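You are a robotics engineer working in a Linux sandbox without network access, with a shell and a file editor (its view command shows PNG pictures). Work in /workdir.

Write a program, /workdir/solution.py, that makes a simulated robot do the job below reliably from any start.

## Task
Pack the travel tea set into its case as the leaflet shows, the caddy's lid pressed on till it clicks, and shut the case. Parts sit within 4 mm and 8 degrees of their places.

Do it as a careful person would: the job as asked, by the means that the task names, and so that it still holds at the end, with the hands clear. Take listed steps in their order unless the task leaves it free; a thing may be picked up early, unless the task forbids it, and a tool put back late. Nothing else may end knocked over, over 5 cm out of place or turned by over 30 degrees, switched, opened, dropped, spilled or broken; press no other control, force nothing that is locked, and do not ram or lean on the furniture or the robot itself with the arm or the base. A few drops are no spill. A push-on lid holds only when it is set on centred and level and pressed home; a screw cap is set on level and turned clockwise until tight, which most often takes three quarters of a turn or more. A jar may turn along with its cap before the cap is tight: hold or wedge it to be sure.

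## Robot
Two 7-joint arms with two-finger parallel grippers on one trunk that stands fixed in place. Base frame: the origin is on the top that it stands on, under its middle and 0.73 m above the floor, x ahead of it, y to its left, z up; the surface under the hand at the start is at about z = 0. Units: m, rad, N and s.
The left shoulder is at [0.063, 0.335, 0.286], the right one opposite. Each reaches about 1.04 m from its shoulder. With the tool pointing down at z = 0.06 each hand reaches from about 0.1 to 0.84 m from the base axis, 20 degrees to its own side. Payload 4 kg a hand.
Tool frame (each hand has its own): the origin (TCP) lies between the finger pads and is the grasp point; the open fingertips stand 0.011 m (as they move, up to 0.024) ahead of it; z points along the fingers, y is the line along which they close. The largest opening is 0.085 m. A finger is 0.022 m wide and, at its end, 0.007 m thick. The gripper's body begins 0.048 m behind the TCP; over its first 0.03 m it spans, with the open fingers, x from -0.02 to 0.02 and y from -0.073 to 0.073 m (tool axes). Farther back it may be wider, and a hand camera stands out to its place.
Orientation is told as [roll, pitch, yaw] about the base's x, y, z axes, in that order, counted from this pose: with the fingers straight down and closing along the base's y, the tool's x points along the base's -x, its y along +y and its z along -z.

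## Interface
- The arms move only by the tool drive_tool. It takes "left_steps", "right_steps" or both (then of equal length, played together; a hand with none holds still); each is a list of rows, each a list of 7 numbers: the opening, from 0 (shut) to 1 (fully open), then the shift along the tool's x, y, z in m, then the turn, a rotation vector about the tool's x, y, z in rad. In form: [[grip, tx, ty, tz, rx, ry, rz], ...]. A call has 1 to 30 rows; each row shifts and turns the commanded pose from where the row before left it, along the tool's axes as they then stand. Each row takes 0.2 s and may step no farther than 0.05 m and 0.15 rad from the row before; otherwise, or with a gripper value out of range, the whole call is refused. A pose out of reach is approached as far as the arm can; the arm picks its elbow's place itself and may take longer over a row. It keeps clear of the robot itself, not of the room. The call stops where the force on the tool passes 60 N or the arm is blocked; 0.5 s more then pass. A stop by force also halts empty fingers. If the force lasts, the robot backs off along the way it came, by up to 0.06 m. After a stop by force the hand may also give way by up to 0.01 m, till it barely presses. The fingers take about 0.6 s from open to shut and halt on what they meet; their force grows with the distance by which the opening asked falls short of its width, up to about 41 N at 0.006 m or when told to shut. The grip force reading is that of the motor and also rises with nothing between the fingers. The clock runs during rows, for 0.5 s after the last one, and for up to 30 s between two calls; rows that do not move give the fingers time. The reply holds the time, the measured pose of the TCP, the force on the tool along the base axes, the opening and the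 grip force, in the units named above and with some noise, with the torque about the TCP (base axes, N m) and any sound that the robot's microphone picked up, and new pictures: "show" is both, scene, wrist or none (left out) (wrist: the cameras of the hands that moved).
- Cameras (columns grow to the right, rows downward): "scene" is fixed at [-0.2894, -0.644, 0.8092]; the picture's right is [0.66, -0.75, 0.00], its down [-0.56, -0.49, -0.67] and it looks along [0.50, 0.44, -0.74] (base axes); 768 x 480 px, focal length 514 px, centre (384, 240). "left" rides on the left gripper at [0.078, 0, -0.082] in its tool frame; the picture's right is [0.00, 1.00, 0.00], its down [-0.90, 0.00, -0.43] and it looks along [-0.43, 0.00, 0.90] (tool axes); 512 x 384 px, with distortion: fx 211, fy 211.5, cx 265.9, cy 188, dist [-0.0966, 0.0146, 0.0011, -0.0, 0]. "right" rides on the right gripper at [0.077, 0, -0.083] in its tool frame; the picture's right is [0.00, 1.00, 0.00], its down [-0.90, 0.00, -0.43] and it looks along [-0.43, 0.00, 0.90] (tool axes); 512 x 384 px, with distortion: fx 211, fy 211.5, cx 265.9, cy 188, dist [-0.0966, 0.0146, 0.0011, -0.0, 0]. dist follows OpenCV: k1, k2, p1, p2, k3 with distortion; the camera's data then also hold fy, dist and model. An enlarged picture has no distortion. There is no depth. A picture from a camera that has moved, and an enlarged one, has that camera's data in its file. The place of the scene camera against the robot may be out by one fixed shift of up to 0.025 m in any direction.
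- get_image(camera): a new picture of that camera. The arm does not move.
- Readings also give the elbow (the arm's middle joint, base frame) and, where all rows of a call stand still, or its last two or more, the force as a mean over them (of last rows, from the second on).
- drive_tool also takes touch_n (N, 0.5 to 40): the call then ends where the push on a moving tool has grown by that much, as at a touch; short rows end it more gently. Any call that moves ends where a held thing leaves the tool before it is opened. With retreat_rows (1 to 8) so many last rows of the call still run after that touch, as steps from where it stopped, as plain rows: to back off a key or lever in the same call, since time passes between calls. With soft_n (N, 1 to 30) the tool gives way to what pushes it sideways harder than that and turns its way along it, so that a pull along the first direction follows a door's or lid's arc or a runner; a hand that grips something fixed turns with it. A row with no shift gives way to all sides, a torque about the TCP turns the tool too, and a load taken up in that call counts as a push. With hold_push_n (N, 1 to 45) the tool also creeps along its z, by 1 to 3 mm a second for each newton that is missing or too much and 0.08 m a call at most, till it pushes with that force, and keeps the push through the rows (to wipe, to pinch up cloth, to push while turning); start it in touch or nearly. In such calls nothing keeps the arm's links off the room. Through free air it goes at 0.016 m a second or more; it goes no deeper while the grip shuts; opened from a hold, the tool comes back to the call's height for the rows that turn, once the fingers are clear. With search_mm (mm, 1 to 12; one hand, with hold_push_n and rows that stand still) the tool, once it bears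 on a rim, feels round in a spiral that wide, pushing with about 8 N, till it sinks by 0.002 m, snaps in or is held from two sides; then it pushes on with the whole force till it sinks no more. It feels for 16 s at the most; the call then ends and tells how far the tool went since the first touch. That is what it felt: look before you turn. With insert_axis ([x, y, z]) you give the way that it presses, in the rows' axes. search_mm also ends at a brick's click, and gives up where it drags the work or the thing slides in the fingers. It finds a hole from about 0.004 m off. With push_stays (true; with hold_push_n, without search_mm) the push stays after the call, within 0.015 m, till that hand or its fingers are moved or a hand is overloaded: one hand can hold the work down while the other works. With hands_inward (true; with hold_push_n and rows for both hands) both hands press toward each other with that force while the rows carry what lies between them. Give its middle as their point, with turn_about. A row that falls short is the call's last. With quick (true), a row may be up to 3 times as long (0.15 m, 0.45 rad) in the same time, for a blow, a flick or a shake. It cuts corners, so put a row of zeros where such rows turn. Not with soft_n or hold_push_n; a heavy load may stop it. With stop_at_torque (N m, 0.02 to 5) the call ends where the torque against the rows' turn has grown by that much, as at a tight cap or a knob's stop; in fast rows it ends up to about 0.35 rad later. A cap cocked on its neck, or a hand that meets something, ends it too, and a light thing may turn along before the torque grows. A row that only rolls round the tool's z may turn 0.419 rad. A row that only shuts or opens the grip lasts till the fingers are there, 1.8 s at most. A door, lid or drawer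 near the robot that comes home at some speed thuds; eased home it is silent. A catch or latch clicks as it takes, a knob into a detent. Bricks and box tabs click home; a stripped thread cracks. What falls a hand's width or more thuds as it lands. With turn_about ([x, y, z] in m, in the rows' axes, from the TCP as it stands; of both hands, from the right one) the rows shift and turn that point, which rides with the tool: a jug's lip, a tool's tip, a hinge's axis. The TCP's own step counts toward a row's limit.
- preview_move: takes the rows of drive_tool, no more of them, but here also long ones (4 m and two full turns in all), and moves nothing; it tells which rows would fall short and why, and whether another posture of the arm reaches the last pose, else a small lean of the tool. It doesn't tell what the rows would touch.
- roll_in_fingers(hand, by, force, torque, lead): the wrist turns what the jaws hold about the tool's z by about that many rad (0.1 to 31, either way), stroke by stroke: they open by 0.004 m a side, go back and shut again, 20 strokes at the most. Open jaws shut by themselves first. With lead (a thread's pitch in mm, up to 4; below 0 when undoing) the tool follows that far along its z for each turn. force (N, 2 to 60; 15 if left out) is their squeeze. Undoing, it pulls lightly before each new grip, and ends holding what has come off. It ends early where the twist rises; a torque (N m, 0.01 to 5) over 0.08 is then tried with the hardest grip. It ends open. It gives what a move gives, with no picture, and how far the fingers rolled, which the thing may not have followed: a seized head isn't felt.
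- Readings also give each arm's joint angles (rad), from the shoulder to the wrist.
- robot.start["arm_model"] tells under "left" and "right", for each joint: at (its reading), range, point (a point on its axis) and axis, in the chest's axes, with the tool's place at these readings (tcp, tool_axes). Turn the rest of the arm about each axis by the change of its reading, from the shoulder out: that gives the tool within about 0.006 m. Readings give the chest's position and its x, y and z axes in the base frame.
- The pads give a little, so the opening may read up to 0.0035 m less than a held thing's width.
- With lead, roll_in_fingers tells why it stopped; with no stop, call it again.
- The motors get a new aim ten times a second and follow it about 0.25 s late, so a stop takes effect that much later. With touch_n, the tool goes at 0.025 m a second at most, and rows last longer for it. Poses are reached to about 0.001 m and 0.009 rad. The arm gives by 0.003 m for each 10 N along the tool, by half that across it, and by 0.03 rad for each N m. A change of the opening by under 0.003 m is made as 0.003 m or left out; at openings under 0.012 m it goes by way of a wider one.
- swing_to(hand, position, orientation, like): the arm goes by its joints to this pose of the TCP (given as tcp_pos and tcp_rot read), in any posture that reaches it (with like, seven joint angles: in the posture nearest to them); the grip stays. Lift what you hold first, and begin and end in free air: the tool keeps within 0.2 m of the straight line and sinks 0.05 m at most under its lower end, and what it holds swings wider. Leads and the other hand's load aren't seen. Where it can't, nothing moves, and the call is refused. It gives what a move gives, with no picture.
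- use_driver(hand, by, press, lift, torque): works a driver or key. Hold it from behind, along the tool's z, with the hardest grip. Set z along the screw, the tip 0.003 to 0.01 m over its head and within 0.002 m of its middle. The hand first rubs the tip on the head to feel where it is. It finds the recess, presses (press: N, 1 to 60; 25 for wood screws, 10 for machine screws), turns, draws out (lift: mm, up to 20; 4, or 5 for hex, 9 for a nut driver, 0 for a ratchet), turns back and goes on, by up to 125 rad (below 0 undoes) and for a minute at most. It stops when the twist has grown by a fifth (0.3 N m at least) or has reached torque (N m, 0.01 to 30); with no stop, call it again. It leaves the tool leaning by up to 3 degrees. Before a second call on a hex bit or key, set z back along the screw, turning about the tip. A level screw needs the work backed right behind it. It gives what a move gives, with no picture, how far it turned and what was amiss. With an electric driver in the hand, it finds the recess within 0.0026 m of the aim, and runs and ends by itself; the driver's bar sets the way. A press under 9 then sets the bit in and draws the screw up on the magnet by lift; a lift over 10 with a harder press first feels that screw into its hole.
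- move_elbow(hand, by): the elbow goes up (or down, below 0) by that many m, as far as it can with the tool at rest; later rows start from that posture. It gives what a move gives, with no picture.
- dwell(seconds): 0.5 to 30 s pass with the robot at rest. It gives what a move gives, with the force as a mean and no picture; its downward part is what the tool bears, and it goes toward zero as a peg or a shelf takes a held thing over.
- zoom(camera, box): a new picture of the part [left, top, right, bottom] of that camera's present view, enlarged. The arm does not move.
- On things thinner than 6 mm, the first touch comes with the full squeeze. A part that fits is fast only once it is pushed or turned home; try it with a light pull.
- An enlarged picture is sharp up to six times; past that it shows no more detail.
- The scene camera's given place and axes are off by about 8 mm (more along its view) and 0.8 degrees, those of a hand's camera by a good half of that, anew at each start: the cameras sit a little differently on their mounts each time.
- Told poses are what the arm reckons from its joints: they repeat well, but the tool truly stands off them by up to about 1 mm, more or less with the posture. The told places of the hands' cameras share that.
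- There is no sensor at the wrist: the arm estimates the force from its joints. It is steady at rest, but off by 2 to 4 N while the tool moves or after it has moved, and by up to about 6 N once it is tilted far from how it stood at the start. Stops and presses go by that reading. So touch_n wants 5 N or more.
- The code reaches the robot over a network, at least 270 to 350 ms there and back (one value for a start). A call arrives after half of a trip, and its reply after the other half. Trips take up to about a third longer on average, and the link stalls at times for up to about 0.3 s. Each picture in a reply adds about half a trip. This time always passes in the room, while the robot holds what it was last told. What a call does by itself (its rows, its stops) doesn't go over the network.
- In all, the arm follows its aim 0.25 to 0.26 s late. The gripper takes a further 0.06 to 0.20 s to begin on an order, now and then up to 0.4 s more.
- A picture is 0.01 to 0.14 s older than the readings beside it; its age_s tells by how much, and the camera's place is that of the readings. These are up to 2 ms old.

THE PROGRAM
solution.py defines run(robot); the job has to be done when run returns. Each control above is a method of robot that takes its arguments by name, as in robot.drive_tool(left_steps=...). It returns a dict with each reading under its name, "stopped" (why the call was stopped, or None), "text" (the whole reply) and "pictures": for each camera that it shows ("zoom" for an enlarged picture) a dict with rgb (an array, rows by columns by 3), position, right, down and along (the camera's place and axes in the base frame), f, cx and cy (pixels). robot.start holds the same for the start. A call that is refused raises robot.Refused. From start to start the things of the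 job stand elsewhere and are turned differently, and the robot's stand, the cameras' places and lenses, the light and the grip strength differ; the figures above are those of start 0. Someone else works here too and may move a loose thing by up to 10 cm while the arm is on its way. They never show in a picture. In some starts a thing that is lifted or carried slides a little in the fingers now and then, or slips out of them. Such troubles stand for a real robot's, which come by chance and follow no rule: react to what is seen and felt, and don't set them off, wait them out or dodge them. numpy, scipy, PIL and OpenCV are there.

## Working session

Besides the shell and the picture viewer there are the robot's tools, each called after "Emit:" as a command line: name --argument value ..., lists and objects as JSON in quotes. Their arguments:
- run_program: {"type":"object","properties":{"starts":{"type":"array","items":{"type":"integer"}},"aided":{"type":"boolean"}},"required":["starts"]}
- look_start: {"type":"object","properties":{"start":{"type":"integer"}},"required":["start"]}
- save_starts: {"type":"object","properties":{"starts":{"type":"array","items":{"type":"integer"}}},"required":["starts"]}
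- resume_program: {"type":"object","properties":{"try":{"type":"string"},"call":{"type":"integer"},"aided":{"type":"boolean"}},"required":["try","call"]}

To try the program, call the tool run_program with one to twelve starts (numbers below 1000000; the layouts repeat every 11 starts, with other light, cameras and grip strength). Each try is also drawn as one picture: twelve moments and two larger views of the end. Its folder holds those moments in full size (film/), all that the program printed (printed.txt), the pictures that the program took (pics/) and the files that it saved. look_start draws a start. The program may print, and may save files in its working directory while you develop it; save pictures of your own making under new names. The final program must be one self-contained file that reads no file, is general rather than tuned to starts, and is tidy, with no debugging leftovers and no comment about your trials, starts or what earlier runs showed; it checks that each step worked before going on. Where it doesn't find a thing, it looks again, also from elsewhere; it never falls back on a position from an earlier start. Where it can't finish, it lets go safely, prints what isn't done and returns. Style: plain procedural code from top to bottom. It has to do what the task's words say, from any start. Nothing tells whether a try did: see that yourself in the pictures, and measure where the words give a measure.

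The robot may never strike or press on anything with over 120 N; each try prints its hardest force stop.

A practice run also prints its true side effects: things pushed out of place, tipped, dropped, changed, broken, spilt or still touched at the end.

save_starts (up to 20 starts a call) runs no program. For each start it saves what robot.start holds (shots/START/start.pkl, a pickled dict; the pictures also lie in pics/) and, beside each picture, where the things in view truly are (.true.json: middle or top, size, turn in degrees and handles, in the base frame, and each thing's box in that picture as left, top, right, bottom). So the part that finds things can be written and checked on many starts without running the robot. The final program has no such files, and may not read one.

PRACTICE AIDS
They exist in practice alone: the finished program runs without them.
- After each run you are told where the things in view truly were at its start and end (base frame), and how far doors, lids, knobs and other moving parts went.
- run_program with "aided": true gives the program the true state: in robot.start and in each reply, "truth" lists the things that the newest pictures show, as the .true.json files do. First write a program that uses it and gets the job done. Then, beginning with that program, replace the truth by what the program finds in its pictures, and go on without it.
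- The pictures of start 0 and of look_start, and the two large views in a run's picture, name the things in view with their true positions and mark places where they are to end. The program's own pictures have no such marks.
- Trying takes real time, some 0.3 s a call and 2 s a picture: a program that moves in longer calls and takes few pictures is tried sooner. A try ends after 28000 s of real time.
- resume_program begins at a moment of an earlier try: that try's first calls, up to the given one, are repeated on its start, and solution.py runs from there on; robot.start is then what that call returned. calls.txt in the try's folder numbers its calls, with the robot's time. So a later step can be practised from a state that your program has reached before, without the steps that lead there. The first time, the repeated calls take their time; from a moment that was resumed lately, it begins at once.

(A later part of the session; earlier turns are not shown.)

```bash
cd /workdir/dev; cat src/60_robot.py src/70_survey.py
```

```text
# ---------------------------------------------------------------- working the robot

def call(control, **arguments):
    reply = getattr(state['robot'], control)(**arguments)
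    state['now'] = {**state['now'], **reply}
    state['sounds'] += str(reply.get('heard') or '') + ' '
    return reply


def reading(name):
    return np.array(state['now'][state['hand'] + '_' + name])


def tool_pose():
    return pose(1000 * reading('tcp_pos'), Rotation.from_euler('xyz', reading('tcp_rot')).as_rotvec()) @ FINGERS_DOWN


def aim():
    """The pose that the working hand was last told."""
    return state['aim'][state['hand']]


def drive(poses, **options):
    """Leads the working hand through the poses, a row for each. Returns why it stopped early, or None."""
    hand = state['hand']
    for chunk in np.split(poses, range(30, len(poses), 30)):
        steps = inv(np.concatenate([[aim()], chunk[:-1]])) @ chunk
        rows = np.c_[np.full(len(chunk), state['grip'][hand] / FULL_OPENING), origin(steps) / 1000, turn_of(steps)]
        stopped = call('drive_tool', **{hand + '_steps': rows.tolist()}, **options)['stopped']
        path = between([aim(), *chunk], 0.2, 0.002) if stopped else chunk[-1:]
        state['aim'][hand] = path[np.argmin(np.dot([1, 100], apart(path, tool_pose())))]
        if 'now the measured' in str(stopped):
            state['aim'][hand] = tool_pose()
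        if state['load'] and ('left the tool' in str(stopped) or 1000 * reading('opening') < 4.5):
            state['load'], state['missed'] = None, (origin(tool_pose()), True)
            raise RuntimeError('a part slipped out of the fingers')
        if stopped:
            return stopped
    return None


def set_grip(opening):
    """Opens or shuts the fingers and returns the opening at which they halt."""
    if opening != state['grip'][state['hand']]:
        state['grip'][state['hand']] = opening
        drive(aim()[None])
    return 1000 * reading('opening')


def glide(T, step=10., **options):
    """Moves the tool straight to T. Returns why it stopped early, or None."""
    return drive(between([aim(), T], step, step / 200)[1:], **options)


def tool_balls():
    balls, load = gripper_balls(1000 * reading('opening')), state['load']
    return np.vstack([balls, part_balls(load['kind'], load['pose'])]) if load else balls


def held_solids():
    return part_solids(state['load']['kind'], tool_pose() @ state['load']['pose']) if state['load'] else []


def follow(path, gaps):
    """Drives along a close path, slowly where the gaps to things are small."""
    distances, angles = apart(path[:-1], path[1:])
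    near = minimum_filter1d(gaps, 11)[1:]
    time = np.cumsum(np.maximum(distances / np.clip(1.2 * near, 9, 36), angles / np.clip(near / 250, 0.05, 0.11)))
    if drive(path[1:][np.r_[np.diff(time.astype(int)) > 0, True]]):
        state['astray'] = True
        raise RuntimeError('the arm met something on its way')
    if np.dot(apart(tool_pose(), aim()), (1 / 2.5, 1 / 0.04)) > 1.3:
        drive(aim()[None])
        distance, angle = apart(tool_pose(), aim())
        print('OFF', distance, angle, reading('joint angles'))
        state['aim'][state['hand']] = tool_pose() if distance > 2 or angle > 0.025 else aim()
        if distance > 8 or angle > 0.06:
            state['cramped'] = True
            raise RuntimeError('the arm fell short of its aim')


def swing(T):
    """Takes the arm by its joints to T, into the posture that the planning takes for granted. Returns whether it could."""
    hand = state['hand']
    try:
        call('swing_to', hand=hand, position=(origin(T) / 1000).tolist(), like=posture(hand, T)[0].tolist(),
             orientation=Rotation.from_matrix((T @ FINGERS_DOWN)[:3, :3]).as_euler('xyz').tolist())
    except state['robot'].Refused as e:
        print('REFUSED', e)
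        return False
    arrived = np.dot(apart(tool_pose(), T), (1 / 2, 1 / 0.025)) < 1
    print('SWUNG TO', apart(tool_pose(), T), reading('joint angles'), posture(hand, T)[0])
    state['aim'][hand] = T if arrived else tool_pose()
    return True


def straighten_arm():
    """Brings the elbow up again where it has sagged, and unwinds the shoulder where there is room for that."""
    hand = state['hand']
    joints, elbow = posture(hand, aim())[:2]
    wound = abs(reading('joint angles')[0] - joints[0])
    if norm(1000 * reading('elbow') - elbow) > (140 if wound < 0.55 else 40):
        call('move_elbow', hand=hand, by=0.3)
        wound = abs(reading('joint angles')[0] - joints[0])
    sway = 700 * max(abs(joints[1]), abs(reading('joint angles')[1])) * (1 - np.cos(min(wound, np.pi) / 2))
    if wound > 0.8 and clearance(*arm_balls(hand, aim(), tool_balls()), solids_for(hand), 250.) > min(sway, 150) + 35:
        print('UNWIND #%d' % _calls[0], round(wound, 2), round(sway), reading('joint angles'), joints)
        swing(aim())


def travel(T):
    """Takes the working hand, with what it holds, to T. Returns False if there is no free way."""
    hand, balls = state['hand'], tool_balls()
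    solids = solids_for(hand)
    path = route(hand, aim(), T, balls, solids)
    if path is None:
        return False
    effort = np.cumsum(np.r_[0, np.maximum(np.abs(np.diff(posture(hand, path)[0][:, 0])) / 0.8, 1 / 90)])
    straighten_arm()
    for leg in np.split(path, np.searchsorted(effort, np.arange(1, effort[-1] - 0.2))):
        leg = between([aim(), *leg])
        follow(leg, room(hand, leg, balls, solids)[0])
        straighten_arm()
    return True


def park():
    if not travel(rest_pose(state['hand'])):
        raise RuntimeError('there is no free way to the rest pose')


def rise_to_rest():
    """Takes the next arm from the posture that it started in up, in toward its shoulder and round to its rest pose."""
    hand = state['hand'] = state['unrested'][0]
    glide(shift(Z, max(380 - aim()[2, 3], 0)) @ aim(), 30.)
    out = (origin(aim()) - shoulder(hand)) * [1, 1, 0]
    glide(pose(380 * unit(out) - out) @ aim(), 30.)
    if not swing(rest_pose(hand)):
        park()
    state['unrested'].remove(hand)


def unwind():
    """Takes an arm that has run into a joint's limit up into free air and into its usual posture."""
    state['cramped'] = False
    if travel(shift(Z, max(330 - aim()[2, 3], 0)) @ aim()):
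        swing(aim())


def take_hand(hand):
    """Makes this the working hand; the other one rests meanwhile."""
    if hand != state['hand']:
        park()
        state['hand'] = hand


def frame_of(picture):
    axes = Rotation.from_matrix(np.c_[picture['right'], picture['down'], picture['along']])
    return pose(1000 * np.array(picture['position']), axes.as_rotvec())


def eye_at(hand, T):
    """Where the hand's camera is with the tool at T."""
    return T @ state['mount'][hand] @ state['lens'][hand]


def look(points):
    """An enlarged picture of the points from the working hand's camera."""
    hand, size = state['hand'], np.array([512., 384.])
    wide = state['wide'][hand]
    rays = placed(inv(eye_at(hand, tool_pose())), points)
    flat = rays[:, :2] / np.maximum(rays[:, 2], 0.5 * norm(rays, axis=1))[:, None]
    flat *= np.polyval([wide['dist'][1], wide['dist'][0], 1], dot(flat, flat))[:, None]
    spots = np.clip(flat * wide['f'] + [wide['cx'], wide['cy']], 0, size)
    half = size / 2 * np.clip(max(np.ptp(spots, axis=0) / size), 1 / 6, 0.99)
    middle = np.clip((spots.min(0) + spots.max(0)) / 2, half + 1, size - half - 1)
    picture = call('zoom', camera=hand, box=[*(middle - half).tolist(), *(middle + half).tolist()])['pictures']['zoom']
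    return dict(eye=frame_of(picture), hand=hand, f=picture['f'], centre=np.array([picture['cx'], picture['cy']]),
                rgb=np.asarray(picture['rgb'], np.float32), fingers=finger_solids(tool_pose(), 1000 * reading('opening')))


def around(kind, T, margin):
    """Points that enclose a thing with that margin."""
    points = placed(T, look_of(kind)[0][::5, 0])
    return np.vstack([points + margin * way for way in (X, Y, -X, -Y)])


def begin(robot):
    """Takes the start's readings."""
    state.update(robot=robot, now=robot.start, wide=robot.start['pictures'], sounds='', aim={}, mount={},
                 grip=dict.fromkeys(SIDE, FULL_OPENING), lens={hand: pose() for hand in SIDE}, white={},
                 calibrated=set(), case=None, lid=LID_OPEN, leaflet=None, sighting={}, astray=True, cramped=False,
                 parts=[], missed=(None, False), plain={}, stood=[], load=None, packed={}, shut=False, hitches=0)
    for hand in SIDE:
        state['hand'] = hand
        state['aim'][hand], state['mount'][hand] = tool_pose(), inv(tool_pose()) @ frame_of(robot.start['pictures'][hand])
    state['unrested'] = sorted(SIDE, key=lambda h: -SIDE[h] * state['aim'][h][1, 3])


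# ---------------------------------------------------------------- looking about

CELLS = np.transpose(every(np.arange(40., 720, 40), np.arange(-880., 900, 40), [30.]))


def viewpoints(hand, target, nearest, farthest, count=1500):
    """Tool poses, well clear of everything, from which the hand's camera has the target before it."""
    dice = np.random.default_rng(0)
    turns = (about(Z, dice.uniform(-np.pi, np.pi, count)) @ about(X, dice.uniform(-0.4, 0.4, count))
             @ about(Y, dice.uniform(-0.6, 0.6, count)) @ FINGERS_DOWN)
    rays = unit(np.c_[dice.uniform(-0.4, 0.4, count), dice.uniform(-0.5, -0.1, count), np.ones(count)])
    spots = eye_at(hand, turns) @ pose(rays * dice.uniform(nearest, farthest, (count, 1)))
    tools = pose(target - origin(spots)) @ turns
    gaps, slack = room(hand, tools, tool_balls(), solids_for(hand) + [block(pose(), 2000, 2000, 0, 70)])
    return tools[(gaps > 28) & (slack > 0.25)]


def in_view(hand, tools, points, solids):
    """For each tool pose, which of the points the camera sees well, clear of the fingers."""
    eyes = eye_at(hand, tools)
    x, y, z = np.moveaxis(placed(inv(eyes), points), -1, 0)
    seen = (np.abs(x) < 0.85 * z) & (y > -0.8 * z) & (y < 0.08 * z)
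    for k, eye in enumerate(eyes):
        seen[k, seen[k]] = in_sight(origin(eye), points[seen[k]], solids)
    return seen


def detour(hand, tools):
    """How far the arm's joints have to turn to reach each tool pose."""
    return np.abs(posture(hand, tools)[0] - posture(hand, state['aim'][hand])[0]).max(-1) + 3 * (hand != state['hand'])


def calibrate(hand):
    """Measures how the hand's camera sits on its mount, from views of the case from several sides."""
    take_hand(hand)
    case, solids, pictures = state['case'], scenery('case'), []
    spreads = np.array([10, 10, 0.05, 3.5, 3.5, 7, 0.006, 0.006, 0.006])

    def case_at(numbers):
        return case @ pose((*numbers[:2], 0), numbers[2] * Z)

    def place(numbers, picture):
        return inv(picture['eye'] @ pose(numbers[3:6], numbers[6:])) @ case_at(numbers)

    points = look_of('case')[0][::20, 0]
    tools = np.vstack([viewpoints(hand, origin(case), *span)[:100] for span in ((210, 330), (330, 620))])
    seen = in_view(hand, tools, placed(case, points), solids)
    tools, seen = tools[seen.mean(1) > 0.7], seen[seen.mean(1) > 0.7]
    rays = np.array([unit(placed(place(numbers, dict(eye=tools @ state['mount'][hand])), points))
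                     for numbers in np.vstack([np.diag(spreads), np.zeros(9)])])
    slopes = (rays[:9] - rays[9]) * seen[..., None] / 0.003
    gains, known = np.einsum('itpc,jtpc->tij', slopes, slopes), np.eye(9)
    untried, numbers, scores = np.ones(len(tools), bool), np.zeros(9), []
    while untried.any() and len(pictures) < 5:
        best = np.argmax(np.where(untried, np.linalg.slogdet(known + gains)[1] - 0.1 * detour(hand, tools), -np.inf))
        untried[best] = False
        if travel(tools[best]):
            pictures.append(look(around('case', case, 15)))
            known = known + gains[best]
            widths = (18, 10, 4, 1.5) if len(pictures) < 3 else (10, 4, 1, 1)
            numbers, score, _ = adjust('case', pictures, place, spreads, solids, widths, numbers)
            scores.append(score)
    score = np.median(scores) if scores else 0
    print('CAL', hand, len(pictures), np.round(numbers * np.array([1,1,1e3,1,1,1,1e3,1e3,1e3]), 1), round(score, 2))
    if score < 0.55:
        state['astray'] = True
        raise RuntimeError('the case is not where it was')
    state['lens'][hand], state['case'] = pose(numbers[3:6], numbers[6:]), case_at(numbers)
    state['calibrated'].add(hand)
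    if state['leaflet'] is not None:
        state['leaflet'] = levelled(fit_landmark('leaflet', state['sighting']['leaflet'], state['leaflet'])[0])


def case_views(*spans):
    """Tool poses of the working hand with a view into the case from these spans of distance, best first."""
    hand, case = state['hand'], state['case']
    tools = np.vstack([viewpoints(hand, origin(case), *span)[:40] for span in spans])
    seen = in_view(hand, tools, placed(case, look_of('case')[0][::20, 0]), scenery('case'))
    return tools[np.argsort(0.05 * detour(hand, tools) + apart(tools, case)[0] / 1000 - seen.mean(1))]


def overviews():
    """Hands and tool poses for wide pictures of the table, first of where the case was."""
    hands = [state['hand']] + ([] if state['load'] else [other_hand(state['hand'])])
    views = [] if state['case'] is None else [(hands[0], T) for T in case_views((420, 620))[:12:4]]
    for places, hand in product(([(-0.3, 310)], [(-0.8, 330), (-0.3, 450), (0.4, 330), (-0.3, 220), (-0.8, 200)]), hands):
        views += [(hand, high_pose(hand, SIDE[hand] * heading, radius) @ about(Y, 0.3)) for heading, radius in places]
    return views


def wide_look():
    """A picture of all that the working hand's camera sees; the first one tells how it shows grey."""
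    picture = look(placed(eye_at(state['hand'], aim()), np.array([(-400., -340, 400), (400, 100, 400)])))
    tint = tints(picture['rgb'])[picture['rgb'][..., 1] > 40]
    state['white'].setdefault(state['hand'], np.median(tint[norm(tint, axis=1) < 0.3], axis=0))
    return picture


def fit_landmark(kind, picture, T):
    solids = held_solids() + (lid_solids(T) if kind == 'case' else [])
    return fit(kind, [picture], T, (8, 8, 3, 0.01, 0.01, 0.04), solids, (14, 7, 3, 2))


def locate(kind, picture):
    """The pose of the case or of the leaflet, if the picture and a closer one show it."""
    for _, _, T in [match for match in sweep(picture, [kind], CELLS, 2.4) if match[0] > 0.38][:2]:
        close = look(around(kind, T, 25))
        T, score, shown = fit_landmark(kind, close, T)
        note('locate', kind, [close], T, pose(), score, shown)
        if score > 0.6 and shown > 0.6 and colour_score(kind, close, colour_maps(close), T) > (0.55 if kind == 'case' else 0.7):
            state['sighting'][kind] = close
            return levelled(T)
    return None


def find_landmarks():
    """Finds the case and the leaflet from above."""
    shell = 'case' if state['lid'] > 0.2 else 'lid'
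    found = {shell: None, 'leaflet': state['leaflet']}
    travel(shift(Z, max(250 - aim()[2, 3], 0)) @ aim())
    for hand, T in overviews():
        wanted = [kind for kind in found if found[kind] is None]
        if wanted or hand not in state['white']:
            take_hand(hand)
            if travel(T):
                picture = wide_look()
                found.update({kind: locate(kind, picture) for kind in wanted})
    if found[shell] is None:
        raise RuntimeError('the case is not to be seen')
    reversed_ = shell == 'lid' and apart(found[shell], state['case'])[1] > np.pi / 2
    shift_case(found[shell] @ about(Z, np.pi * reversed_))
    state.update(leaflet=found['leaflet'], astray=False)


def shift_case(case):
    """Takes a new pose for the case; what is packed moves along."""
    for part in state['packed'].values():
        part['pose'] = case @ inv(state['case']) @ part['pose']
    state['case'] = case


def missing():
    """The kinds of which a part has yet to be found."""
    known = [part['kind'] for part in state['parts'] + [state['load']] if part]
    return [kind for kind in KINDS if known.count(kind) < [step[0] for step in STEPS].count(kind)]


def best_view(worth):
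    """Takes a hand to where it sees the most of the cells' worth; returns which cells it sees there."""
    cells = np.flatnonzero(worth > 0.03 * worth.max())
    nearby = np.exp(-(norm(CELLS[cells, None] - CELLS[cells], axis=-1) / 120) ** 2)
    peak = np.argmax(nearby @ worth[cells] * worth[cells] ** 0.5)
    solids, views = scenery(), []
    for hand in SIDE:
        tools = viewpoints(hand, CELLS[cells[peak]], 330, 500)[:50]
        seen = in_view(hand, tools, CELLS[cells] - 15 * Z, solids)
        steep = unit(origin(eye_at(hand, tools))[:, None] - CELLS[cells])[..., 2]
        seen &= steep > 0.7
        gains = (seen * steep ** 2) @ worth[cells] / (1 + 0.15 * detour(hand, tools))
        views += [(gain, hand, tool, cells[its]) for gain, tool, its in zip(gains, tools, seen) if its[peak]]
    for _, hand, tool, seen in sorted(views, key=lambda view: -view[0])[:5]:
        take_hand(hand)
        if travel(tool):
            return seen, cells[peak]
    return cells[:0], cells[peak]


def note_plain(picture, cells):
    """Keeps the cells round which the picture shows nothing but table, or nothing but board."""
    maps = colour_maps(picture)
    for colour, height in (('grey', 0), ('wood', BOARD_TOP)):
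        spots = CELLS[cells] * [1, 1, 0] + height * Z
        points = placed(inv(camera(picture)), spots[:, None] + np.vstack([18 * circle(8), 36 * circle(24)]))
        plain = colour_at(picture, maps, list(COLOURS).index(colour), points).min(1) > 0.4
        state['plain'].update(zip(cells[plain], spots[plain]))


def is_new(kind, T):
    """Whether a part at T would be neither a known part nor an empty pocket that looks like it."""
    centre, spot = centre_of(kind, T), origin(inv(state['case']) @ T)
    solids = [solid for part in state['parts'] for solid in part_solids(part['kind'], part['pose'])
              if not (part['packed'] and centre[2] > centre_of(part['kind'], part['pose'])[2] + 6)]
    return (clearance(centre[None], 0., solids + lid_solids(state['case']) + stand_solids()) > 6
            and not any(kind == like and norm(spot - rim) < 6 for like, rim in LOOKALIKES))


def inspect(picture, cells, fallen):
    """Takes a close look at each spot of the picture where a missing part seems to stand, and keeps what it finds.
    One that has fallen may also have gone into its seat."""
    matches, tried = sweep(without_known(picture) if fallen else picture, missing(), CELLS[cells], 1., fallen), []
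    seats = [(1, kind, T) for kind in missing() for T in seats_for(kind)
             if fallen and norm((CELLS[cells] - origin(T))[:, :2], axis=1).min() < 40]
    for score, kind, T in [match for match in matches if match[0] > 0.55] + seats + matches:
        spot = centre_of(kind, T)
        if score < 0.36 or len(tried) == 8:
            break
        if (kind not in missing() or any(norm((spot - other)[:2]) < 28 for other in tried) or not is_new(kind, T)
                or not fallen and clearance(spot[None], 0., case_solids()) < 14
                or not in_sight(origin(camera(picture)), spot[None], lid_solids(state['case']) + leaflet_solids())[0]):
            continue
        tried.append(spot)
        close = look(spot + 62 * circle(8))
        for rating, kind, T in recognise(close, missing() if fallen else list(KINDS), spot, fallen)[:1]:
            note('found?', kind, [close], T, pose(), rating, score)
            if rating > 0.55 and kind in missing() and is_new(kind, T):
                state['parts'].append(dict(kind=kind, pose=T, packed=False, fallen=fallen))


def search():
    """Looks for the missing parts from place after place, first where one was last, else near the known things."""
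    (last, fallen), unseen = state['missed'], np.ones(len(CELLS))
    for _ in range(16):
        if not missing():
            state['stood'] += [origin(part['pose']) for part in state['parts']]
            return
        known = np.array([origin(T) for T in [state['case']] + [part['pose'] for part in state['parts']]])
        hope = np.exp(-norm(CELLS[:, None] - known, axis=-1).min(1) / 170)
        if last is not None:
            hope = 0.02 * hope + np.exp(-(norm((CELLS - last)[:, :2], axis=1) / 110) ** 2)
        hope *= clearance(CELLS[:, None] + (50 if fallen else -15) * Z, 0., scenery()) > 10
        seen, peak = best_view(hope * unseen)
        print('VIEW', state['hand'], origin(aim()).round(), CELLS[peak], len(seen), missing())
        rays = placed(inv(eye_at(state['hand'], aim())), CELLS[seen])
        flat = rays[:, :2] / rays[:, 2:]
        tiles = (np.abs(flat[:, None] - flat) * rays[:, None, 2:] < [150, 105]).all(-1)
        least = 0.25 * (tiles @ (hope * unseen)[seen]).max(initial=0)
        while missing() and len(seen) and (tiles @ (hope * unseen)[seen]).max() > least:
            cells = seen[tiles[np.argmax(tiles @ (hope * unseen)[seen])]]
            picture = look(np.vstack(CELLS[cells, None] + 55 * circle(4)))
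            note_plain(picture, cells)
            inspect(picture, cells, fallen)
            unseen[cells] *= 0.04
        unseen[norm(CELLS - CELLS[peak], axis=1) < 60] *= 1 if len(seen) else 0.04
    state['missed'] = (last, True)
    raise RuntimeError('not found: ' + ', '.join(missing()))
```

```bash
cd /workdir/dev; cat src/80_pack.py
```

```text
# ---------------------------------------------------------------- packing

def forget(part):
    """Strikes a part off the known ones; if it is missed, it is looked for near where it was."""
    state['parts'] = [other for other in state['parts'] if other is not part]
    state['missed'] = (origin(part['pose']), part['fallen'])


def measure(part, pictures, spreads, widths=(7, 3, 1)):
    """Refines a standing part's pose. Returns False, leaving it as it was, if the pictures don't show it there."""
    kind, T = part['kind'], part['pose']
    T, score, shown = fit(kind, pictures, T, spreads, scenery(part) + held_solids(), widths, T @ middle_of(kind))
    note('measure', kind, pictures, T, part['pose'], score, shown)
    if score > 0.5:
        part['pose'] = T
    return score > 0.5


def measure_case(pictures):
    """Refines the case's pose as the working hand sees it."""
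    pictures = pictures + [look(around('case', state['case'], 10))]
    case, score, shown = fit('case', pictures, levelled(state['case']), (4, 4, 1, 0.003, 0.003, 0.02),
                             scenery('case') + held_solids())
    note('case', 'case', pictures, case, state['case'], score, shown)
    if score < (0.5 if apart(case, state['case'])[0] < 2.5 else 0.62):
        state['astray'] = True
        raise RuntimeError('the case is not where it was')
    shift_case(case)


def measure_load(picture):
    """Refines how the held part sits between the fingers. Returns False if the picture doesn't tell."""
    load, tool = state['load'], tool_pose()
    kind = load['kind']
    pads = tool @ shift(Z, fingertip(width_of(load)) - 6)

    def tried(T):
        return fit(kind, [picture], T, (3, 0.5, 3, 0.03, 0.1, 0.06), [], (7, 3, 1, 1), pads)

    T, score, shown = tried(tool @ load['pose'])
    slides = pose(np.transpose(every((-7, 0, 7), [0], (-4, 5)))[:, None], np.outer((-0.6, -0.3, 0, 0.3, 0.6), Y))
    starts = pads @ slides.reshape(-1, 4, 4) @ inv(pads) @ tool @ load['pose']
    T, score, shown = max([(T, score + 0.04, shown)] + [tried(start) for start in starts], key=lambda result: result[1])
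    if KINDS[kind]['same'] == 1:
        T, score, shown = tried(turn_spout(kind, picture, T, [], 45))
    note('load', kind, [picture], T, tool @ load['pose'], score, shown)
    if score > 0.45:
        load['pose'] = inv(tool) @ T
    return score > 0.45


def seat_of(number):
    """Where the step's part is to stand, and how far it goes in below the rim."""
    _, spot, rim, host = STEPS[number]
    seat = state['case'] @ pose(spot)
    if host is not None:
        seat = pose((origin(state['packed'][host]['pose']) - origin(seat)) * [1, 1, 0]) @ seat
    return seat, rim - spot[2]


def nearest_turn(kind, T, like):
    """T, turned in a way that leaves the part the same, as near as may be to the other pose."""
    if KINDS[kind]['same'] == 0:
        return T @ about(Z, yaw_of(inv(T) @ like))
    turns = T @ same_turns(kind)
    return turns[np.argmin(apart(turns, like)[1])]


def true_seat(number, part):
    """The step's seat in the case, turned as much like the part as its shape allows."""
    return nearest_turn(part['kind'], state['case'] @ pose(STEPS[number][1]), part['pose'])


def is_seated(number, part):
    """Whether the part stands in the step's seat. The caddy's lid may ride high until it has been
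    pressed; a scoop with one end on the foam shows that by its slope better than by its height."""
    kind = part['kind']
    off = inv(true_seat(number, part) @ middle_of(kind)) @ part['pose'] @ middle_of(kind)
    shifts, turns = (3.5, 0.12) if kind != 'scoop' else ((3.5, 3.5, 7), (0.2, 0.055, 0.12))
    if norm(origin(off)) < 30: print('SEATED', kind, np.round(origin(off), 1), np.round(np.degrees(turn_of(off)), 1))
    leeway = 2.5 if kind == 'caddy lid' and not part.get('pressed') else 1
    return max(norm(origin(off) / shifts), norm(turn_of(off) / turns)) < leeway


def look_again(part):
    """Measures a loose part anew from close by. Returns whether it stands much as it was thought to."""
    kind, before = part['kind'], part['pose']
    picture = look(around(kind, before, 22))
    rating, _, T = recognise(picture, [kind], centre_of(kind, before), part['fallen'], part)[0]
    note('again', kind, [picture], nearest_turn(kind, T, before), before, rating, 1)
    if rating < 0.45:
        forget(part)
        raise RuntimeError(f'the {kind} is not where it was')
    part['pose'] = nearest_turn(kind, T, before)
    distance, angle = apart(part['pose'], before)
    return distance < 8 and angle < 0.12


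def grasp(part, hold):
    """Takes the part from where the hand stands backed off from it, and lifts it."""
    kind, tool, width = part['kind'], part['pose'] @ hold, width_of(part)
    glide(backed_off(tool, 35))
    met = glide(tool, 5., touch_n=10)
    if (met or not measure(part, [look(around(kind, part['pose'], 10))], (1.5, 1.5, 1.5, 0.03, 0.03, 0.03), (3, 1))
            or not (0.65 * width if part['fallen'] else width - 4) < set_grip(0) < width + 4):
        set_grip(width + WIDE)
        glide(backed_off(tool), 5.)
        forget(part)
        raise RuntimeError(f'the {kind} could not be gripped')
    forget(part)
    seen, spot = inv(tool_pose()) @ part['pose'], origin(part['pose'])
    state['load'] = {'kind': kind, 'pose': shift(Y, -(seen @ hold)[1, 3]) @ seen, 'by edge': by_edge(part)}
    in_case = ground(spot[None])[0] > BOARD_TOP
    if not in_case and upset_of(part['pose']) < 0.03:
        state['plain'][tuple(spot)] = spot
    clear = shift(Z, 4 + 30 * in_case) @ tool
    glide(clear, 4.)
    travel(lifted(clear))


def fetch(number):
    """Picks up a part for this step by the hold that best suits its seat, else by one that serves to set it aside.
    After hitches the choice is shuffled somewhat, so that what failed isn't simply done again."""
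    kind, (seat, depth) = STEPS[number][0], seat_of(number)
    loose = [part for part in state['parts'] if part['kind'] == kind and not part['packed']]
    loose = [part for part in loose if part['fallen']] or loose
    if is_seated(number, loose[0]):
        loose[0]['packed'], state['packed'][number] = True, loose[0]
        view_case()
        return check_seated(number)
    ways = [(*way, part) for part in loose for way in best_holds(part, seat, depth)]
    if not any(way[0] < 14 for way in ways):
        ways += [(cost + 12, *way, part) for part in loose for cost, *way in best_holds(part, None, 0)]
    dice = np.random.default_rng(state['hitches'])
    ways.sort(key=lambda way: way[0] + dice.uniform(0, 8) * max(state['hitches'] - 1, 0))
    for cost, hand, hold, part in ways[:12]:
        take_hand(hand)
        set_grip(width_of(part) + WIDE)
        print('FETCH', kind, hand, round(cost, 1), round(np.degrees(tilt_of(part['pose'] @ hold))), round(np.degrees(upset_of(hold @ FINGERS_DOWN))))
        if travel(backed_off(part['pose'] @ hold)):
            if (look_again(part) and not is_seated(number, part)
                    and np.isfinite(pick_cost(hand, part, (part['pose'] @ hold)[None])[0])):
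                grasp(part, hold)
            return
    forget(loose[0])
    raise RuntimeError(f'there is no way to take the {kind}')


def hover(seats, depth):
    """Carries the held part to above the best of these seats; returns that seat's number, or None."""
    load, hand = state['load'], state['hand']
    tools = seats @ inv(load['pose'])
    costs = seat_cost(hand, load, tools, depth)[0] + 0.2 * detour(hand, tools)
    for best in np.argsort(costs)[:4]:
        if np.isfinite(costs[best]) and travel(shift(Z, depth + 16) @ tools[best]):
            return best
    return None


def let_go():
    """Opens the fingers, backs off, and returns the part as it was left."""
    load, tool = state['load'], aim()
    place = tool_pose() @ load['pose']
    part = dict(kind=load['kind'], pose=place, packed=False, fallen=upset_of(place) > 0.3)
    state['parts'].append(part)
    state['load'] = None
    set_grip(width_of(load) + LOOSE)
    glide(backed_off(tool, 20), 5.)
    glide(backed_off(tool))
    return part


def steady(place):
    """Brings the held part down to the place in short steps. Returns the shift that makes up for the arm's mean error."""
    load, errors = state['load'], []
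    for height in (9, 6, 3, 0):
        step = shift(Z, height) @ place
        glide(step @ inv(load['pose']), 5.)
        errors.append(origin(tool_pose() @ load['pose']) - origin(step))
    return pose(-np.mean(errors, axis=0))


def way_in(seat, depth, drop):
    """The held part's poses from over its seat down to where it is let go. A snug one dips one side
    in, draws that side against the rim and then levels out."""
    load, hand = state['load'], state['hand']
    if load['kind'] not in SNUG:
        return shift(Z, np.array([depth + 2.5, drop + 0.5])) @ seat
    (reach, over), ways = SNUG[load['kind']], []
    heights = np.maximum(depth + np.array([5, 0.6, 0.2, -3.3, -5.5, -depth]), drop + 0.5)
    for side in (1, -1):
        axis = side * unit((seat @ inv(load['pose']))[:3, 1] * [1, 1, 0])
        places = pose(np.outer(heights, Z) + over * np.outer([1.4, 1.4, -1, -0.8, 0, 0], np.cross(axis, Z)) + origin(seat),
                      np.outer([1, 1, 1, 0.5, 0, 0], axis) * 3.1 / reach) @ pose(turn=turn_of(seat))
        balls = gripper_balls(width_of(load))
        cost = strain(*room(hand, places[:3] @ inv(load['pose']), balls[balls[:, 2] < -10], solids_for(hand)), 1.5).max()
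        ways.append((cost, places))
    cost, places = min(ways, key=lambda way: way[0])
    return places if np.isfinite(cost) else shift(Z, heights) @ seat


def lower(seat, depth):
    """Lowers the held part into its seat. Returns False, with the part lifted again, if it catches."""
    load = state['load']
    tool = seat @ inv(load['pose'])
    drop = seat_cost(state['hand'], load, tool[None], depth)[1][0]
    if drop > 10:
        return False
    state['sounds'] = ''
    places = way_in(seat, depth, drop)
    tools = steady(shift(Z, seat[2, 3] + depth + 5 - places[0, 2, 3]) @ places[0]) @ places @ inv(load['pose'])
    glide(tools[0])
    path = between(tools, *((1., 0.012) if load['kind'] in SNUG else (2.5, 0.012)))
    for _ in range(3):
        met = drive(path[np.argmin(apart(path, aim())[0]):][1 - len(path):], touch_n=12)
        height = (tool_pose() @ load['pose'])[2, 3] - seat[2, 3]
        print('LOWER #%d' % _calls[0], load['kind'], 'drop', drop, 'left', round(height - drop, 1), bool(met), np.round(origin(tool_pose()) - origin(tool), 1), reading('wrist_force'))
        if height < (max(drop + 1.4, 2.5) if load['kind'] == 'scoop' else drop + 3.5):
            return True
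        if height > depth - 1.5 or not met:
            break
        glide(shift(Z, 2) @ aim())
    glide(shift(Z, depth + 16 - height) @ aim(), 5.)
    glide(shift(Z, depth + 16) @ tool)
    return False


def clicked():
    return 'snap' in state['sounds'] or 'click' in state['sounds']


def press(spot):
    """Presses down on the spot with shut fingertips, ever harder, till something clicks home."""
    hand, balls = state['hand'], gripper_balls(0)
    yaw, lean = every(np.radians(np.arange(0, 360, 15)), np.radians(np.arange(-32, 33, 8)))
    tips = np.c_[-9 * np.sign(lean), 0 * lean, fingertip(0) + 0 * lean]
    tools = pose(spot) @ about(Z, yaw) @ about(Y, lean) @ FINGERS_DOWN @ pose(-tips)
    above = shift(Z, 22) @ tools
    costs = strain(*room(hand, shift(Z, 9) @ tools, balls[balls[:, 2] < -10], solids_for(hand)), 10)
    costs += strain(*room(hand, above, balls, solids_for(hand)), 8) + 10 * np.abs(lean) + 0.2 * detour(hand, above)
    set_grip(0)
    for best in np.argsort(costs)[:4]:
        if np.isfinite(costs[best]) and travel(above[best]):
            rest = reading('wrist_force')[2]
            glide(shift(Z, -10) @ tools[best], 2., touch_n=6)
            for _ in range(20):
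                print('PRESS', np.round(origin(tool_pose()) - origin(tools[best]), 1), reading('wrist_force'), state['sounds'])
                if clicked() or reading('wrist_force')[2] - rest > 53 or glide(shift(Z, -1.5) @ aim(), 1.):
                    break
            glide(shift(Z, 25) @ above[best], 6.)
            return
    raise RuntimeError('there is no way to press from above')


def unpack(number):
    """Counts a step as still to do, and its part as lying loose."""
    state['packed'].pop(number).update(packed=False, fallen=True)


def check_seated(number):
    """Makes sure from a picture that the step's part stands in its seat."""
    part = state['packed'][number]
    kind, part['pose'] = part['kind'], true_seat(number, part)
    picture = look(around(kind, part['pose'], 30))
    seen = measure(part, [picture], (1.5, 1.5, 2, 0.03, 0.03, 0.05))
    part['pose'] = turn_spout(kind, picture, part['pose'], scenery(part))
    if not (seen and is_seated(number, part)):
        unpack(number)
        if not seen:
            forget(part)
        raise RuntimeError(f'the {kind} does not seem to sit in its place')


def deliver(number):
    """Puts the held part into its seat; one that can't get there as it is held is set aside."""
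    load, host = state['load'], state['packed'].get(STEPS[number][3])
    kind, (seat, depth) = load['kind'], seat_of(number)
    for _ in range(4):
        best = hover(seat @ same_turns(kind), depth)
        if best is None:
            break
        turn = same_turns(kind)[best]
        close = look(np.vstack([around(kind, T, 12) for T in (seat @ turn, tool_pose() @ load['pose'])]))
        if not measure_load(close):
            break
        measure_case([close])
        if host:
            host['pose'] = true_seat(STEPS[number][3], host)
            measure(host, [close], (0.8, 0.8, 0.1, 0.003, 0.003, 0.04), (3, 1, 1))
        seat = seat_of(number)[0]
        change = apart(aim() @ load['pose'], shift(Z, depth + 16) @ seat @ turn)
        if np.dot(change, (1 / 8, 1 / 0.12)) < 1 and lower(seat @ turn, depth):
            state['packed'][number] = let_go()
            state['packed'][number].update(pose=seat @ turn, packed=True)
            return check_seated(number)
    set_aside(number)


def free_spots(near):
    """Plain spots between the known things, well apart, the roomy ones near that point first."""
    things = [shoulder(hand) for hand in SIDE] + [origin(state['case'])] + state['stood']
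    hull = cv2.convexHull(np.float32([thing[:2] for thing in things]))
    spots = np.array([spot for spot in state['plain'].values()
                      if cv2.pointPolygonTest(hull, spot[:2].tolist(), True) > -10]).reshape(-1, 3)
    gaps, chosen = clearance((spots + 22 * Z)[:, None], 0., scenery(), 60.), []
    for k in np.argsort(norm(spots - near, axis=1) - 15 * gaps):
        if gaps[k] > 30 and all(norm(spots[k] - other) > 70 for other in chosen):
            chosen.append(spots[k])
    return chosen


def resting_poses(tilt):
    """Poses over the origin at which the held part would rest at that tilt with the jaws level, by headings."""
    kind, jaws = state['load']['kind'], state['load']['pose'][1]
    tilts, headings = every([tilt, -tilt] if 0 < tilt < np.pi else [tilt], np.arange(24) * np.pi / 12)
    return resting(kind, about(Z, headings) @ about(Y, tilts) @ about(Z, np.arctan2(jaws[0], jaws[1])))


def resting_places(tilt, seat, depth):
    """Free places for the held part at that tilt, first those from which it is best taken to the seat."""
    load, poses, found = state['load'], resting_poses(tilt), []
    groups = np.arange(len(poses)).reshape(-1, 4 if tilt or KINDS[load['kind']]['same'] else 24)
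    for spot in free_spots(origin(tool_pose() + seat) / 2):
        places = pose(spot) @ poses
        costs = seat_cost(state['hand'], load, places @ inv(load['pose']), 8)[0]
        gaps = [clearance(part_balls(load['kind'], place)[:, :3], 0., scenery()) for place in places]
        costs += strain(np.array(gaps) - 5, 1, 3)
        for k in [group[np.argmin(costs[group])] for group in groups if np.isfinite(costs[group]).any()]:
            ways = best_holds(dict(kind=load['kind'], pose=places[k]), seat, depth)
            found.append((costs[k] + (ways[0][0] if ways else 1000), places[k]))
        if len(found) >= 24 or any(cost < 8 + 3 * tilt for cost, _ in found):
            break
    return sorted(found, key=lambda way: way[0])


def set_down(tool):
    """Lowers the hand to where the held part rests, or till it touches, and lets go."""
    glide(tool, 3., touch_n=7)
    let_go()


def set_aside(number):
    """Leaves the held part, as nearly upright as its hold allows, where it can be taken by a better hold."""
    load, (seat, depth) = state['load'], seat_of(number)
    measure_load(look(around(load['kind'], tool_pose() @ load['pose'], 15)))
    for tilt in np.radians(KINDS[load['kind']]['rests']):
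        for cost, place in resting_places(tilt, seat, depth)[:5]:
            if hover(place[None], 8) is not None:
                print('ASIDE', round(cost, 1), origin(place), np.degrees(tilt), np.degrees(tilt_of(aim())))
                measure_load(look(around(load['kind'], tool_pose() @ load['pose'], 15)))
                place = nearest_turn(load['kind'], place, tool_pose() @ load['pose'])
                return set_down(place @ inv(load['pose']))
    raise RuntimeError(f"there is no free place for the {load['kind']}")


def press_caddy_lid(number):
    """Presses the caddy's lid on till it clicks; a cocked one is pressed on its high side."""
    lid = state['packed'][number]
    for _ in range(3):
        if not clicked():
            top = lid['pose'] @ shift(Z, 16)
            downhill = top[:3, 2] * [1, 1, 0]
            press(origin(top) - 12 * unit(downhill) * (norm(downhill) > 0.07))
            check_seated(number)
    lid['pressed'] = True
    if not is_seated(number, lid):
        unpack(number)
        raise RuntimeError("the caddy's lid does not go home")
    if not clicked():
        print("The caddy's lid looks home after the hardest press, but no click was heard.")
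```

```bash
cd /workdir/dev; cat src/85_shut.py; cat dev_log.py dev_run2.py dev_flip.py dev_drop.py res.sh
```

```text
# ---------------------------------------------------------------- shutting the case

def view_case():
    """Takes the working hand to where it has a good view of the case."""
    if not any(travel(T) for T in case_views((230, 330), (330, 550))[:6]):
        raise RuntimeError('there is no view of the case')


def measure_lid(angles):
    """Finds the lid's angle, near one of those given, in a new picture."""
    picture = look(np.vstack([around('lid', lid_frame(state['case'], angle), 15) for angle in angles]))

    def tried(angle):
        def place(numbers, _):
            case = state['case'] @ pose((*numbers[1:3], 0), numbers[3] * Z)
            return inv(camera(picture)) @ lid_frame(case, angle + numbers[0])

        solids = scenery('lid') + [block(lid_frame(state['case'], angle), 120, 67, 42, 72)]
        numbers, score, shown = adjust('lid', [picture], place, (0.03, 3, 3, 0.01), solids, (10, 5, 2, 1.5))
        note('lid', 'lid', [picture], camera(picture) @ place(numbers, 0), lid_frame(state['case'], angle), score, shown)
        return score * min(shown / 0.6, 1), angle + numbers[0]

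    score, angle = max(map(tried, angles))
    if score < 0.55:
        state['astray'] = True
        raise RuntimeError("the case's lid is not where it was")
    state['lid'] = max(angle, 0)


def lead_lid(tools):
    """Pinches the tab from where the hand stands backed off, and leads the lid down; if it is blocked, up again."""
    path = between(tools, 5., 0.05)
    glide(backed_off(tools[0], 25))
    done = not glide(tools[0], 4., touch_n=8) and abs(set_grip(0) - 32) < 4
    if done and drive(path[1:], touch_n=25):
        reached = np.argmin(apart(path, aim())[0])
        done = reached > len(path) - 4
        if not done:
            drive(path[reached::-1], touch_n=25)
    print('SWUNG', done, reading('wrist_force'), reading('opening'), state['sounds'].split())
    set_grip(44)
    glide(backed_off(aim(), 25), 5.)
    glide(shift(Z, 20) @ backed_off(aim(), 45))
    if not done:
        raise RuntimeError('the lid could not be led down by its tab')


def lower_lid():
    """Looks the packed parts over once more and lowers the case's lid onto its catch."""
    ways = lid_swings()
    if ways:
        take_hand(ways[0][1])
    view_case()
    measure_case([])
    for number in set(state['packed']) - {step[3] for step in STEPS}:
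        check_seated(number)
    set_grip(44)
    for cost, hand, tools, last in [way for way in lid_swings() if way[1] == state['hand']][:6]:
        if travel(backed_off(tools[0])):
            print('SWING', hand, round(cost, 1), np.degrees(last))
            measure_lid([state['lid']])
            state['sounds'] = ''
            lead_lid(tools)
            state['lid'] = LID_ON_CATCH
            return
    raise RuntimeError("there is no way to the lid's tab")


def latch_lid():
    """Presses the lowered lid home and looks whether it stays so."""
    view_case()
    measure_lid([LID_ON_CATCH / 2, LID_OPEN])
    print('LID', np.degrees(state['lid']))
    if state['lid'] > 0.1:
        raise RuntimeError('the lid is not down')
    if not clicked():
        press(origin(lid_frame(state['case'], state['lid']) @ pose((0, -66, LID_TOP))))
        view_case()
        measure_lid([LID_ON_CATCH / 2])
        print('LID', np.degrees(state['lid']))
    state['shut'] = state['lid'] < (1 if clicked() else 0.3) * LID_ON_CATCH
    if not state['shut']:
        state['sounds'] = ''
        raise RuntimeError("the lid's catch has not taken")


# ---------------------------------------------------------------- the job

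def next_move():
    """Does whatever is due next: finding things, a step of the leaflet, or shutting the case."""
    due = [number for number in range(len(STEPS)) if number not in state['packed']]
    lid_step = [step[0] for step in STEPS].index('caddy lid')
    if state['unrested']:
        rise_to_rest()
    elif state['cramped']:
        unwind()
    elif state['astray']:
        find_landmarks()
    elif len(state['calibrated']) < len(SIDE):
        calibrate(other_hand(state['hand']) if state['hand'] in state['calibrated'] else state['hand'])
    elif state['load']:
        deliver(due[0])
    elif missing():
        search()
    elif lid_step not in due and not state['packed'][lid_step].get('pressed'):
        press_caddy_lid(lid_step)
    elif due:
        fetch(due[0])
    elif state['lid'] > 0.2:
        lower_lid()
    else:
        latch_lid()


def withdraw():
    """Puts down what is still held and takes the working arm out of the way."""
    if state['load']:
        try:
            set_aside(len(state['packed']))
        except Exception as hitch:
            print('HITCH #%d' % _calls[0], hitch)
    if state['load']:
        set_down(shift(Z, -aim()[2, 3]) @ aim())
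    park()


def run(robot):
    begin(robot)
    work(robot)


def work(robot):
    done, patience = 0, PATIENCE
    while not state['shut'] and patience > 0:
        try:
            next_move()
            patience -= 1
        except Exception as hitch:
            print('HITCH #%d' % _calls[0], hitch if isinstance(hitch, RuntimeError) else __import__('traceback').format_exc())
            state['hitches'], patience = state['hitches'] + 1, patience - 4
        if len(state['packed']) > done:
            done, state['hitches'], patience = len(state['packed']), 0, PATIENCE
    try:
        withdraw()
    except Exception as hitch:
        print('The arm could not withdraw:', hitch)
    if not state['shut']:
        left = [STEPS[number][0] for number in range(len(STEPS)) if number not in state['packed']]
        print('Not done:', ', '.join([f'pack the {kind}' for kind in left] + ['shut the case']))
# ---- dev
_print=print
def print(*a):
    with open('log.txt','a') as f: _print(*a,file=f)
    if str(a[0]).startswith(('done','HITCH','Not','The')): _print(*a)
import pickle, json, time as _time
np.set_printoptions(precision=2, suppress=True, linewidth=200)
NAMES={'little clay pot':('pot',23.5),'infuser basket':('infuser',16),'clay pot lid':('pot lid',12.2),'glass tea pitcher':('pitcher',31),'small tea caddy':('caddy',28),'caddy lid':('caddy lid',8),'small clay cup':('cup',16),'bamboo tea scoop':('scoop',7.5)}
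state['log']=[]; _notes=[]; _calls=[0]
_call=call; _snaps={}
def snapshot():
    s={k:v for k,v in state.items() if k not in('robot','now','log','wide','sighting')};s['sighting']={}
    s['wide']={h:{k:v for k,v in p.items() if k!='rgb'} for h,p in state['wide'].items()}
    return pickle.dumps(s)
def restore(robot,blob,n):
    import base64
    state.update(pickle.loads(base64.b64decode(blob)),robot=robot,now=robot.start); _calls[0]=n
def call(control, **arguments):
    _snaps[_calls[0]]=snapshot()
    r=_call(control, **arguments); _calls[0]+=1
    with open('texts.txt','a') as f: f.write(f'#{_calls[0]} {control} '+json.dumps({k:(len(v) if k.endswith('steps') else v) for k,v in arguments.items()})+'\n'+'\n'.join(t for t in r['text'].split('\n') if not t.startswith(('truth','chest',other_hand(state['hand'])+'_')))+'\n')
    return r
_look=look
def look(points):
    p=_look(points); p['tool']=tool_pose(); p['opening']=1000*reading('opening'); p['truth']=state['now'].get('truth'); p['call']=_calls[0]; _pics.append(p); p['id']=len(_pics)-1
    return p
_pics=[]
def note(what,kind,pictures,T,before,score,shown):
    d=inv(before)@T
    print('  ',what,kind,'#%d'%_calls[0],'pic',[p['id'] for p in pictures],origin(d).round(1),np.degrees(turn_of(d)).round(1),'score %.2f shown %.2f'%(score,shown))
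    _notes.append(dict(what=what,kind=kind,pics=[p['id'] for p in pictures],T=T,before=before,score=score,state=snapshot()))
def dump():
    pickle.dump(dict(notes=_notes,snaps=_snaps,pics=[dict(p,rgb=cv2.imencode('.png',p['rgb'].astype(np.uint8))[1]) for p in _pics]),open('out.pkl','wb'))
def load_truth(tr):
    bs=[t for t in tr if 'board' in t['name']]
    boards=[pose(np.array(t['centre'])*1e3,Z*np.radians(t.get('yaw',0))) for t in bs]
    state['parts']=[]
    for t in tr:
        c=np.array(t['centre'])*1e3;yaw=np.radians(t.get('yaw',0))
        if t['name']=='travel tea case': state['case']=pose(c*[1,1,0],Z*yaw)
        elif 'leaflet' in t['name']: state['leaflet']=pose(c*[1,1,0],Z*yaw)@shift(Y,-96.5)
        elif t['name'] in NAMES:
            k,h=NAMES[t['name']];i=np.argmin([norm(origin(b)-c) for b in boards]);b=boards[i]
            l=origin(inv(b)@pose(c));a=np.argmax(np.abs(l[:2])-np.array(bs[i]['size'][:2])*500);out=b[:3,a]*np.sign(l[a])
            state['parts'].append(dict(kind=k,pose=pose(c,np.cross(Z,out)*np.radians(t.get('tilt',0)))@about(Z,yaw)@shift(Z,-h),packed=False))
    x,y=every(np.arange(120,480,20.),np.arange(-640,340,20.));P=np.c_[x,y,0*x]
    g=np.min([gap(P+4*Z,block(b,t['size'][0]*500,t['size'][1]*500,-500,500)) for b,t in zip(boards,bs)],0)
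    P[:,2]=8*(g<0);state['plain']=list(P[np.abs(g)>35])
_run=run
def run(robot):
    try: _run(robot)
    finally:
        dump(); print('done',len(state['packed']),state.get('clicked'),state.get('shut'),'t',state['now']['time_s'],'calls',_calls[0],'pics',len(_pics))
# ---- dev: tips parts out of the hand, so that they land lying or upside down
FLIP=@@FLIP@@; _flipped=set(); _fetch=fetch
def fetch(n):
    if n>max(FLIP): state['shut']=True; return
    if n not in FLIP or n in _flipped: return _fetch(n)
    r=np.random.default_rng(int(abs(state['case'][0,3])*1000)+n); kind=STEPS[n][0]
    ways=[(w[0]+20*abs(tilt_of(w[2])-0.8),*w[1:],p) for p in state['parts'] if p['kind']==kind and not p['packed'] for w in best_holds(p,None,0)]
    _,hand,hold,part=min(ways,key=lambda w:w[0]);take_hand(hand);set_grip(width_of(part)+WIDE)
    if not (travel(backed_off(part['pose']@hold)) and look_again(part)): return
    grasp(part,hold);_flipped.add(n)
    home=origin(aim());want=np.radians(r.choice([95,130,130]))
    for i in range(4000):
        s=home+(origin(state['case'])-home)*r.uniform(0,0.7)+r.normal(0,40,3);s[2]=r.uniform(70,130)+i/60
        T=pose(s)@about(Z,r.uniform(0,7))@about(Y,r.uniform(-1.45,1.45))@about(X,r.uniform(-.4,.4))@FINGERS_DOWN
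        if abs(upset_of(T@state['load']['pose'])-want)>0.12+i/6000: continue
        g,sl=room(hand,T,tool_balls(),solids_for(hand))
        if g>10 and sl>.2 and travel(T): break
    state['load']=None;set_grip(85);state['missed']=(origin(aim()),True)
    print('HITCH-DROP',kind,origin(aim()).round())
_inspect=inspect
def inspect(picture,cells,fallen):
    n=len(state['parts']);_inspect(picture,cells,fallen)
    if fallen:
        for p in state['parts'][n:]:
            c=centre_of(p['kind'],p['pose']);ts=[t for t in picture['truth'] or [] if NAMES.get(t['name'],'x')[0]==p['kind']]
            t=min(ts,key=lambda t:norm(np.array(t['centre'])*1e3-c)) if ts else None
            print('HITCH-FOUND',p['kind'],origin(inv(state['case'])@pose(c)).round(),'upset %d'%np.degrees(upset_of(p['pose'])),'truth',t and (round(norm(c-np.array(t['centre'])*1e3)),t.get('tilt')))
# ---- dev: lets go of parts in mid-carry
_follow=follow; _dropped=set(); _rng=[None]; _plan={}
DROP_STEPS=range(11); TIP=0.0
_hover=hover
def hover(seats,depth):
    n=len(state['packed'])
    if _rng[0] is None: _rng[0]=np.random.default_rng(int(abs(state['case'][0,3])*1000))
    r=_rng[0]
    if n in _dropped or n not in DROP_STEPS: return _hover(seats,depth)
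    _dropped.add(n); _plan['armed']=True
    try: return _hover(seats,depth)
    finally: _plan['armed']=False
def follow(path,gaps):
    r=_rng[0]
    if not _plan.get('armed') or len(path)<12: return _follow(path,gaps)
    _plan['armed']=False
    k=int(len(path)*r.uniform(0.25,0.97)); hand=state['hand']; kind=state['load']['kind']
    _c=globals()['call']
    def cut_call(control,**a):
        rows=a[hand+'_steps']
        if len(rows)<30 or True:
            globals()['call']=_c
            j=max(1,min(len(rows)-1,int(len(rows)*r.uniform(0.2,0.9))))
            rows=[list(x) for x in rows[:j+2]]
            for x in rows[j:]: x[0]=(KINDS[kind]['width']+8)/85
            rows+= [[0,0,0,0,0,0,0]]*4
            rep=_c(control,**{hand+'_steps':rows[:30]})
            rep=dict(_c(control,**{hand+'_steps':[[0,0,0,0,0,0,0]]}),stopped='dropped')
            print('HITCH-DROP',kind,origin(tool_pose()).round())
            return rep
    globals()['call']=cut_call
    try: _follow(path,gaps)
    finally: globals()['call']=_c
_inspect=inspect
def inspect(picture,cells,fallen):
    n=len(state['parts']);_inspect(picture,cells,fallen)
    if fallen:
        for p in state['parts'][n:]:
            c=centre_of(p['kind'],p['pose']);ts=[t for t in picture['truth'] or [] if NAMES.get(t['name'],'x')[0]==p['kind']]
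            t=min(ts,key=lambda t:norm(np.array(t['centre'])*1e3-c)) if ts else None
            print('HITCH-FOUND',p['kind'],origin(inv(state['case'])@pose(c)).round(),'upset %d'%np.degrees(upset_of(p['pose'])),'truth',t and ((c-np.array(t['centre'])*1e3).round(),t.get('tilt')))
#!/bin/bash
# usage: res.sh run start call [extra python]  -> solution.py that resumes from that snapshot
cd /workdir/dev
python - "$@" <<'Q'
import sys,pickle,base64
run,s,n=sys.argv[1:4];d=pickle.load(open(f'/workdir/runs/{run}_start{s}/out.pkl','rb'))
b=base64.b64encode(d['snaps'][int(n)]).decode();extra=sys.argv[4] if len(sys.argv)>4 else 'pass'
open('dev_res.py','w').write(f'''
def run(robot):
    state.update(sounds='',plain={{}},sighting={{}},unrested=[],cramped=False)
    restore(robot,{b!r},{n}); state['aim'][state['hand']]=state['aim'][state['hand']] if apart(aim(),tool_pose())[0]<2.5 else tool_pose()
    {extra}
    work(robot)
''')
Q
./build.sh dev_log.py dev_res.py dev_run2.py
```

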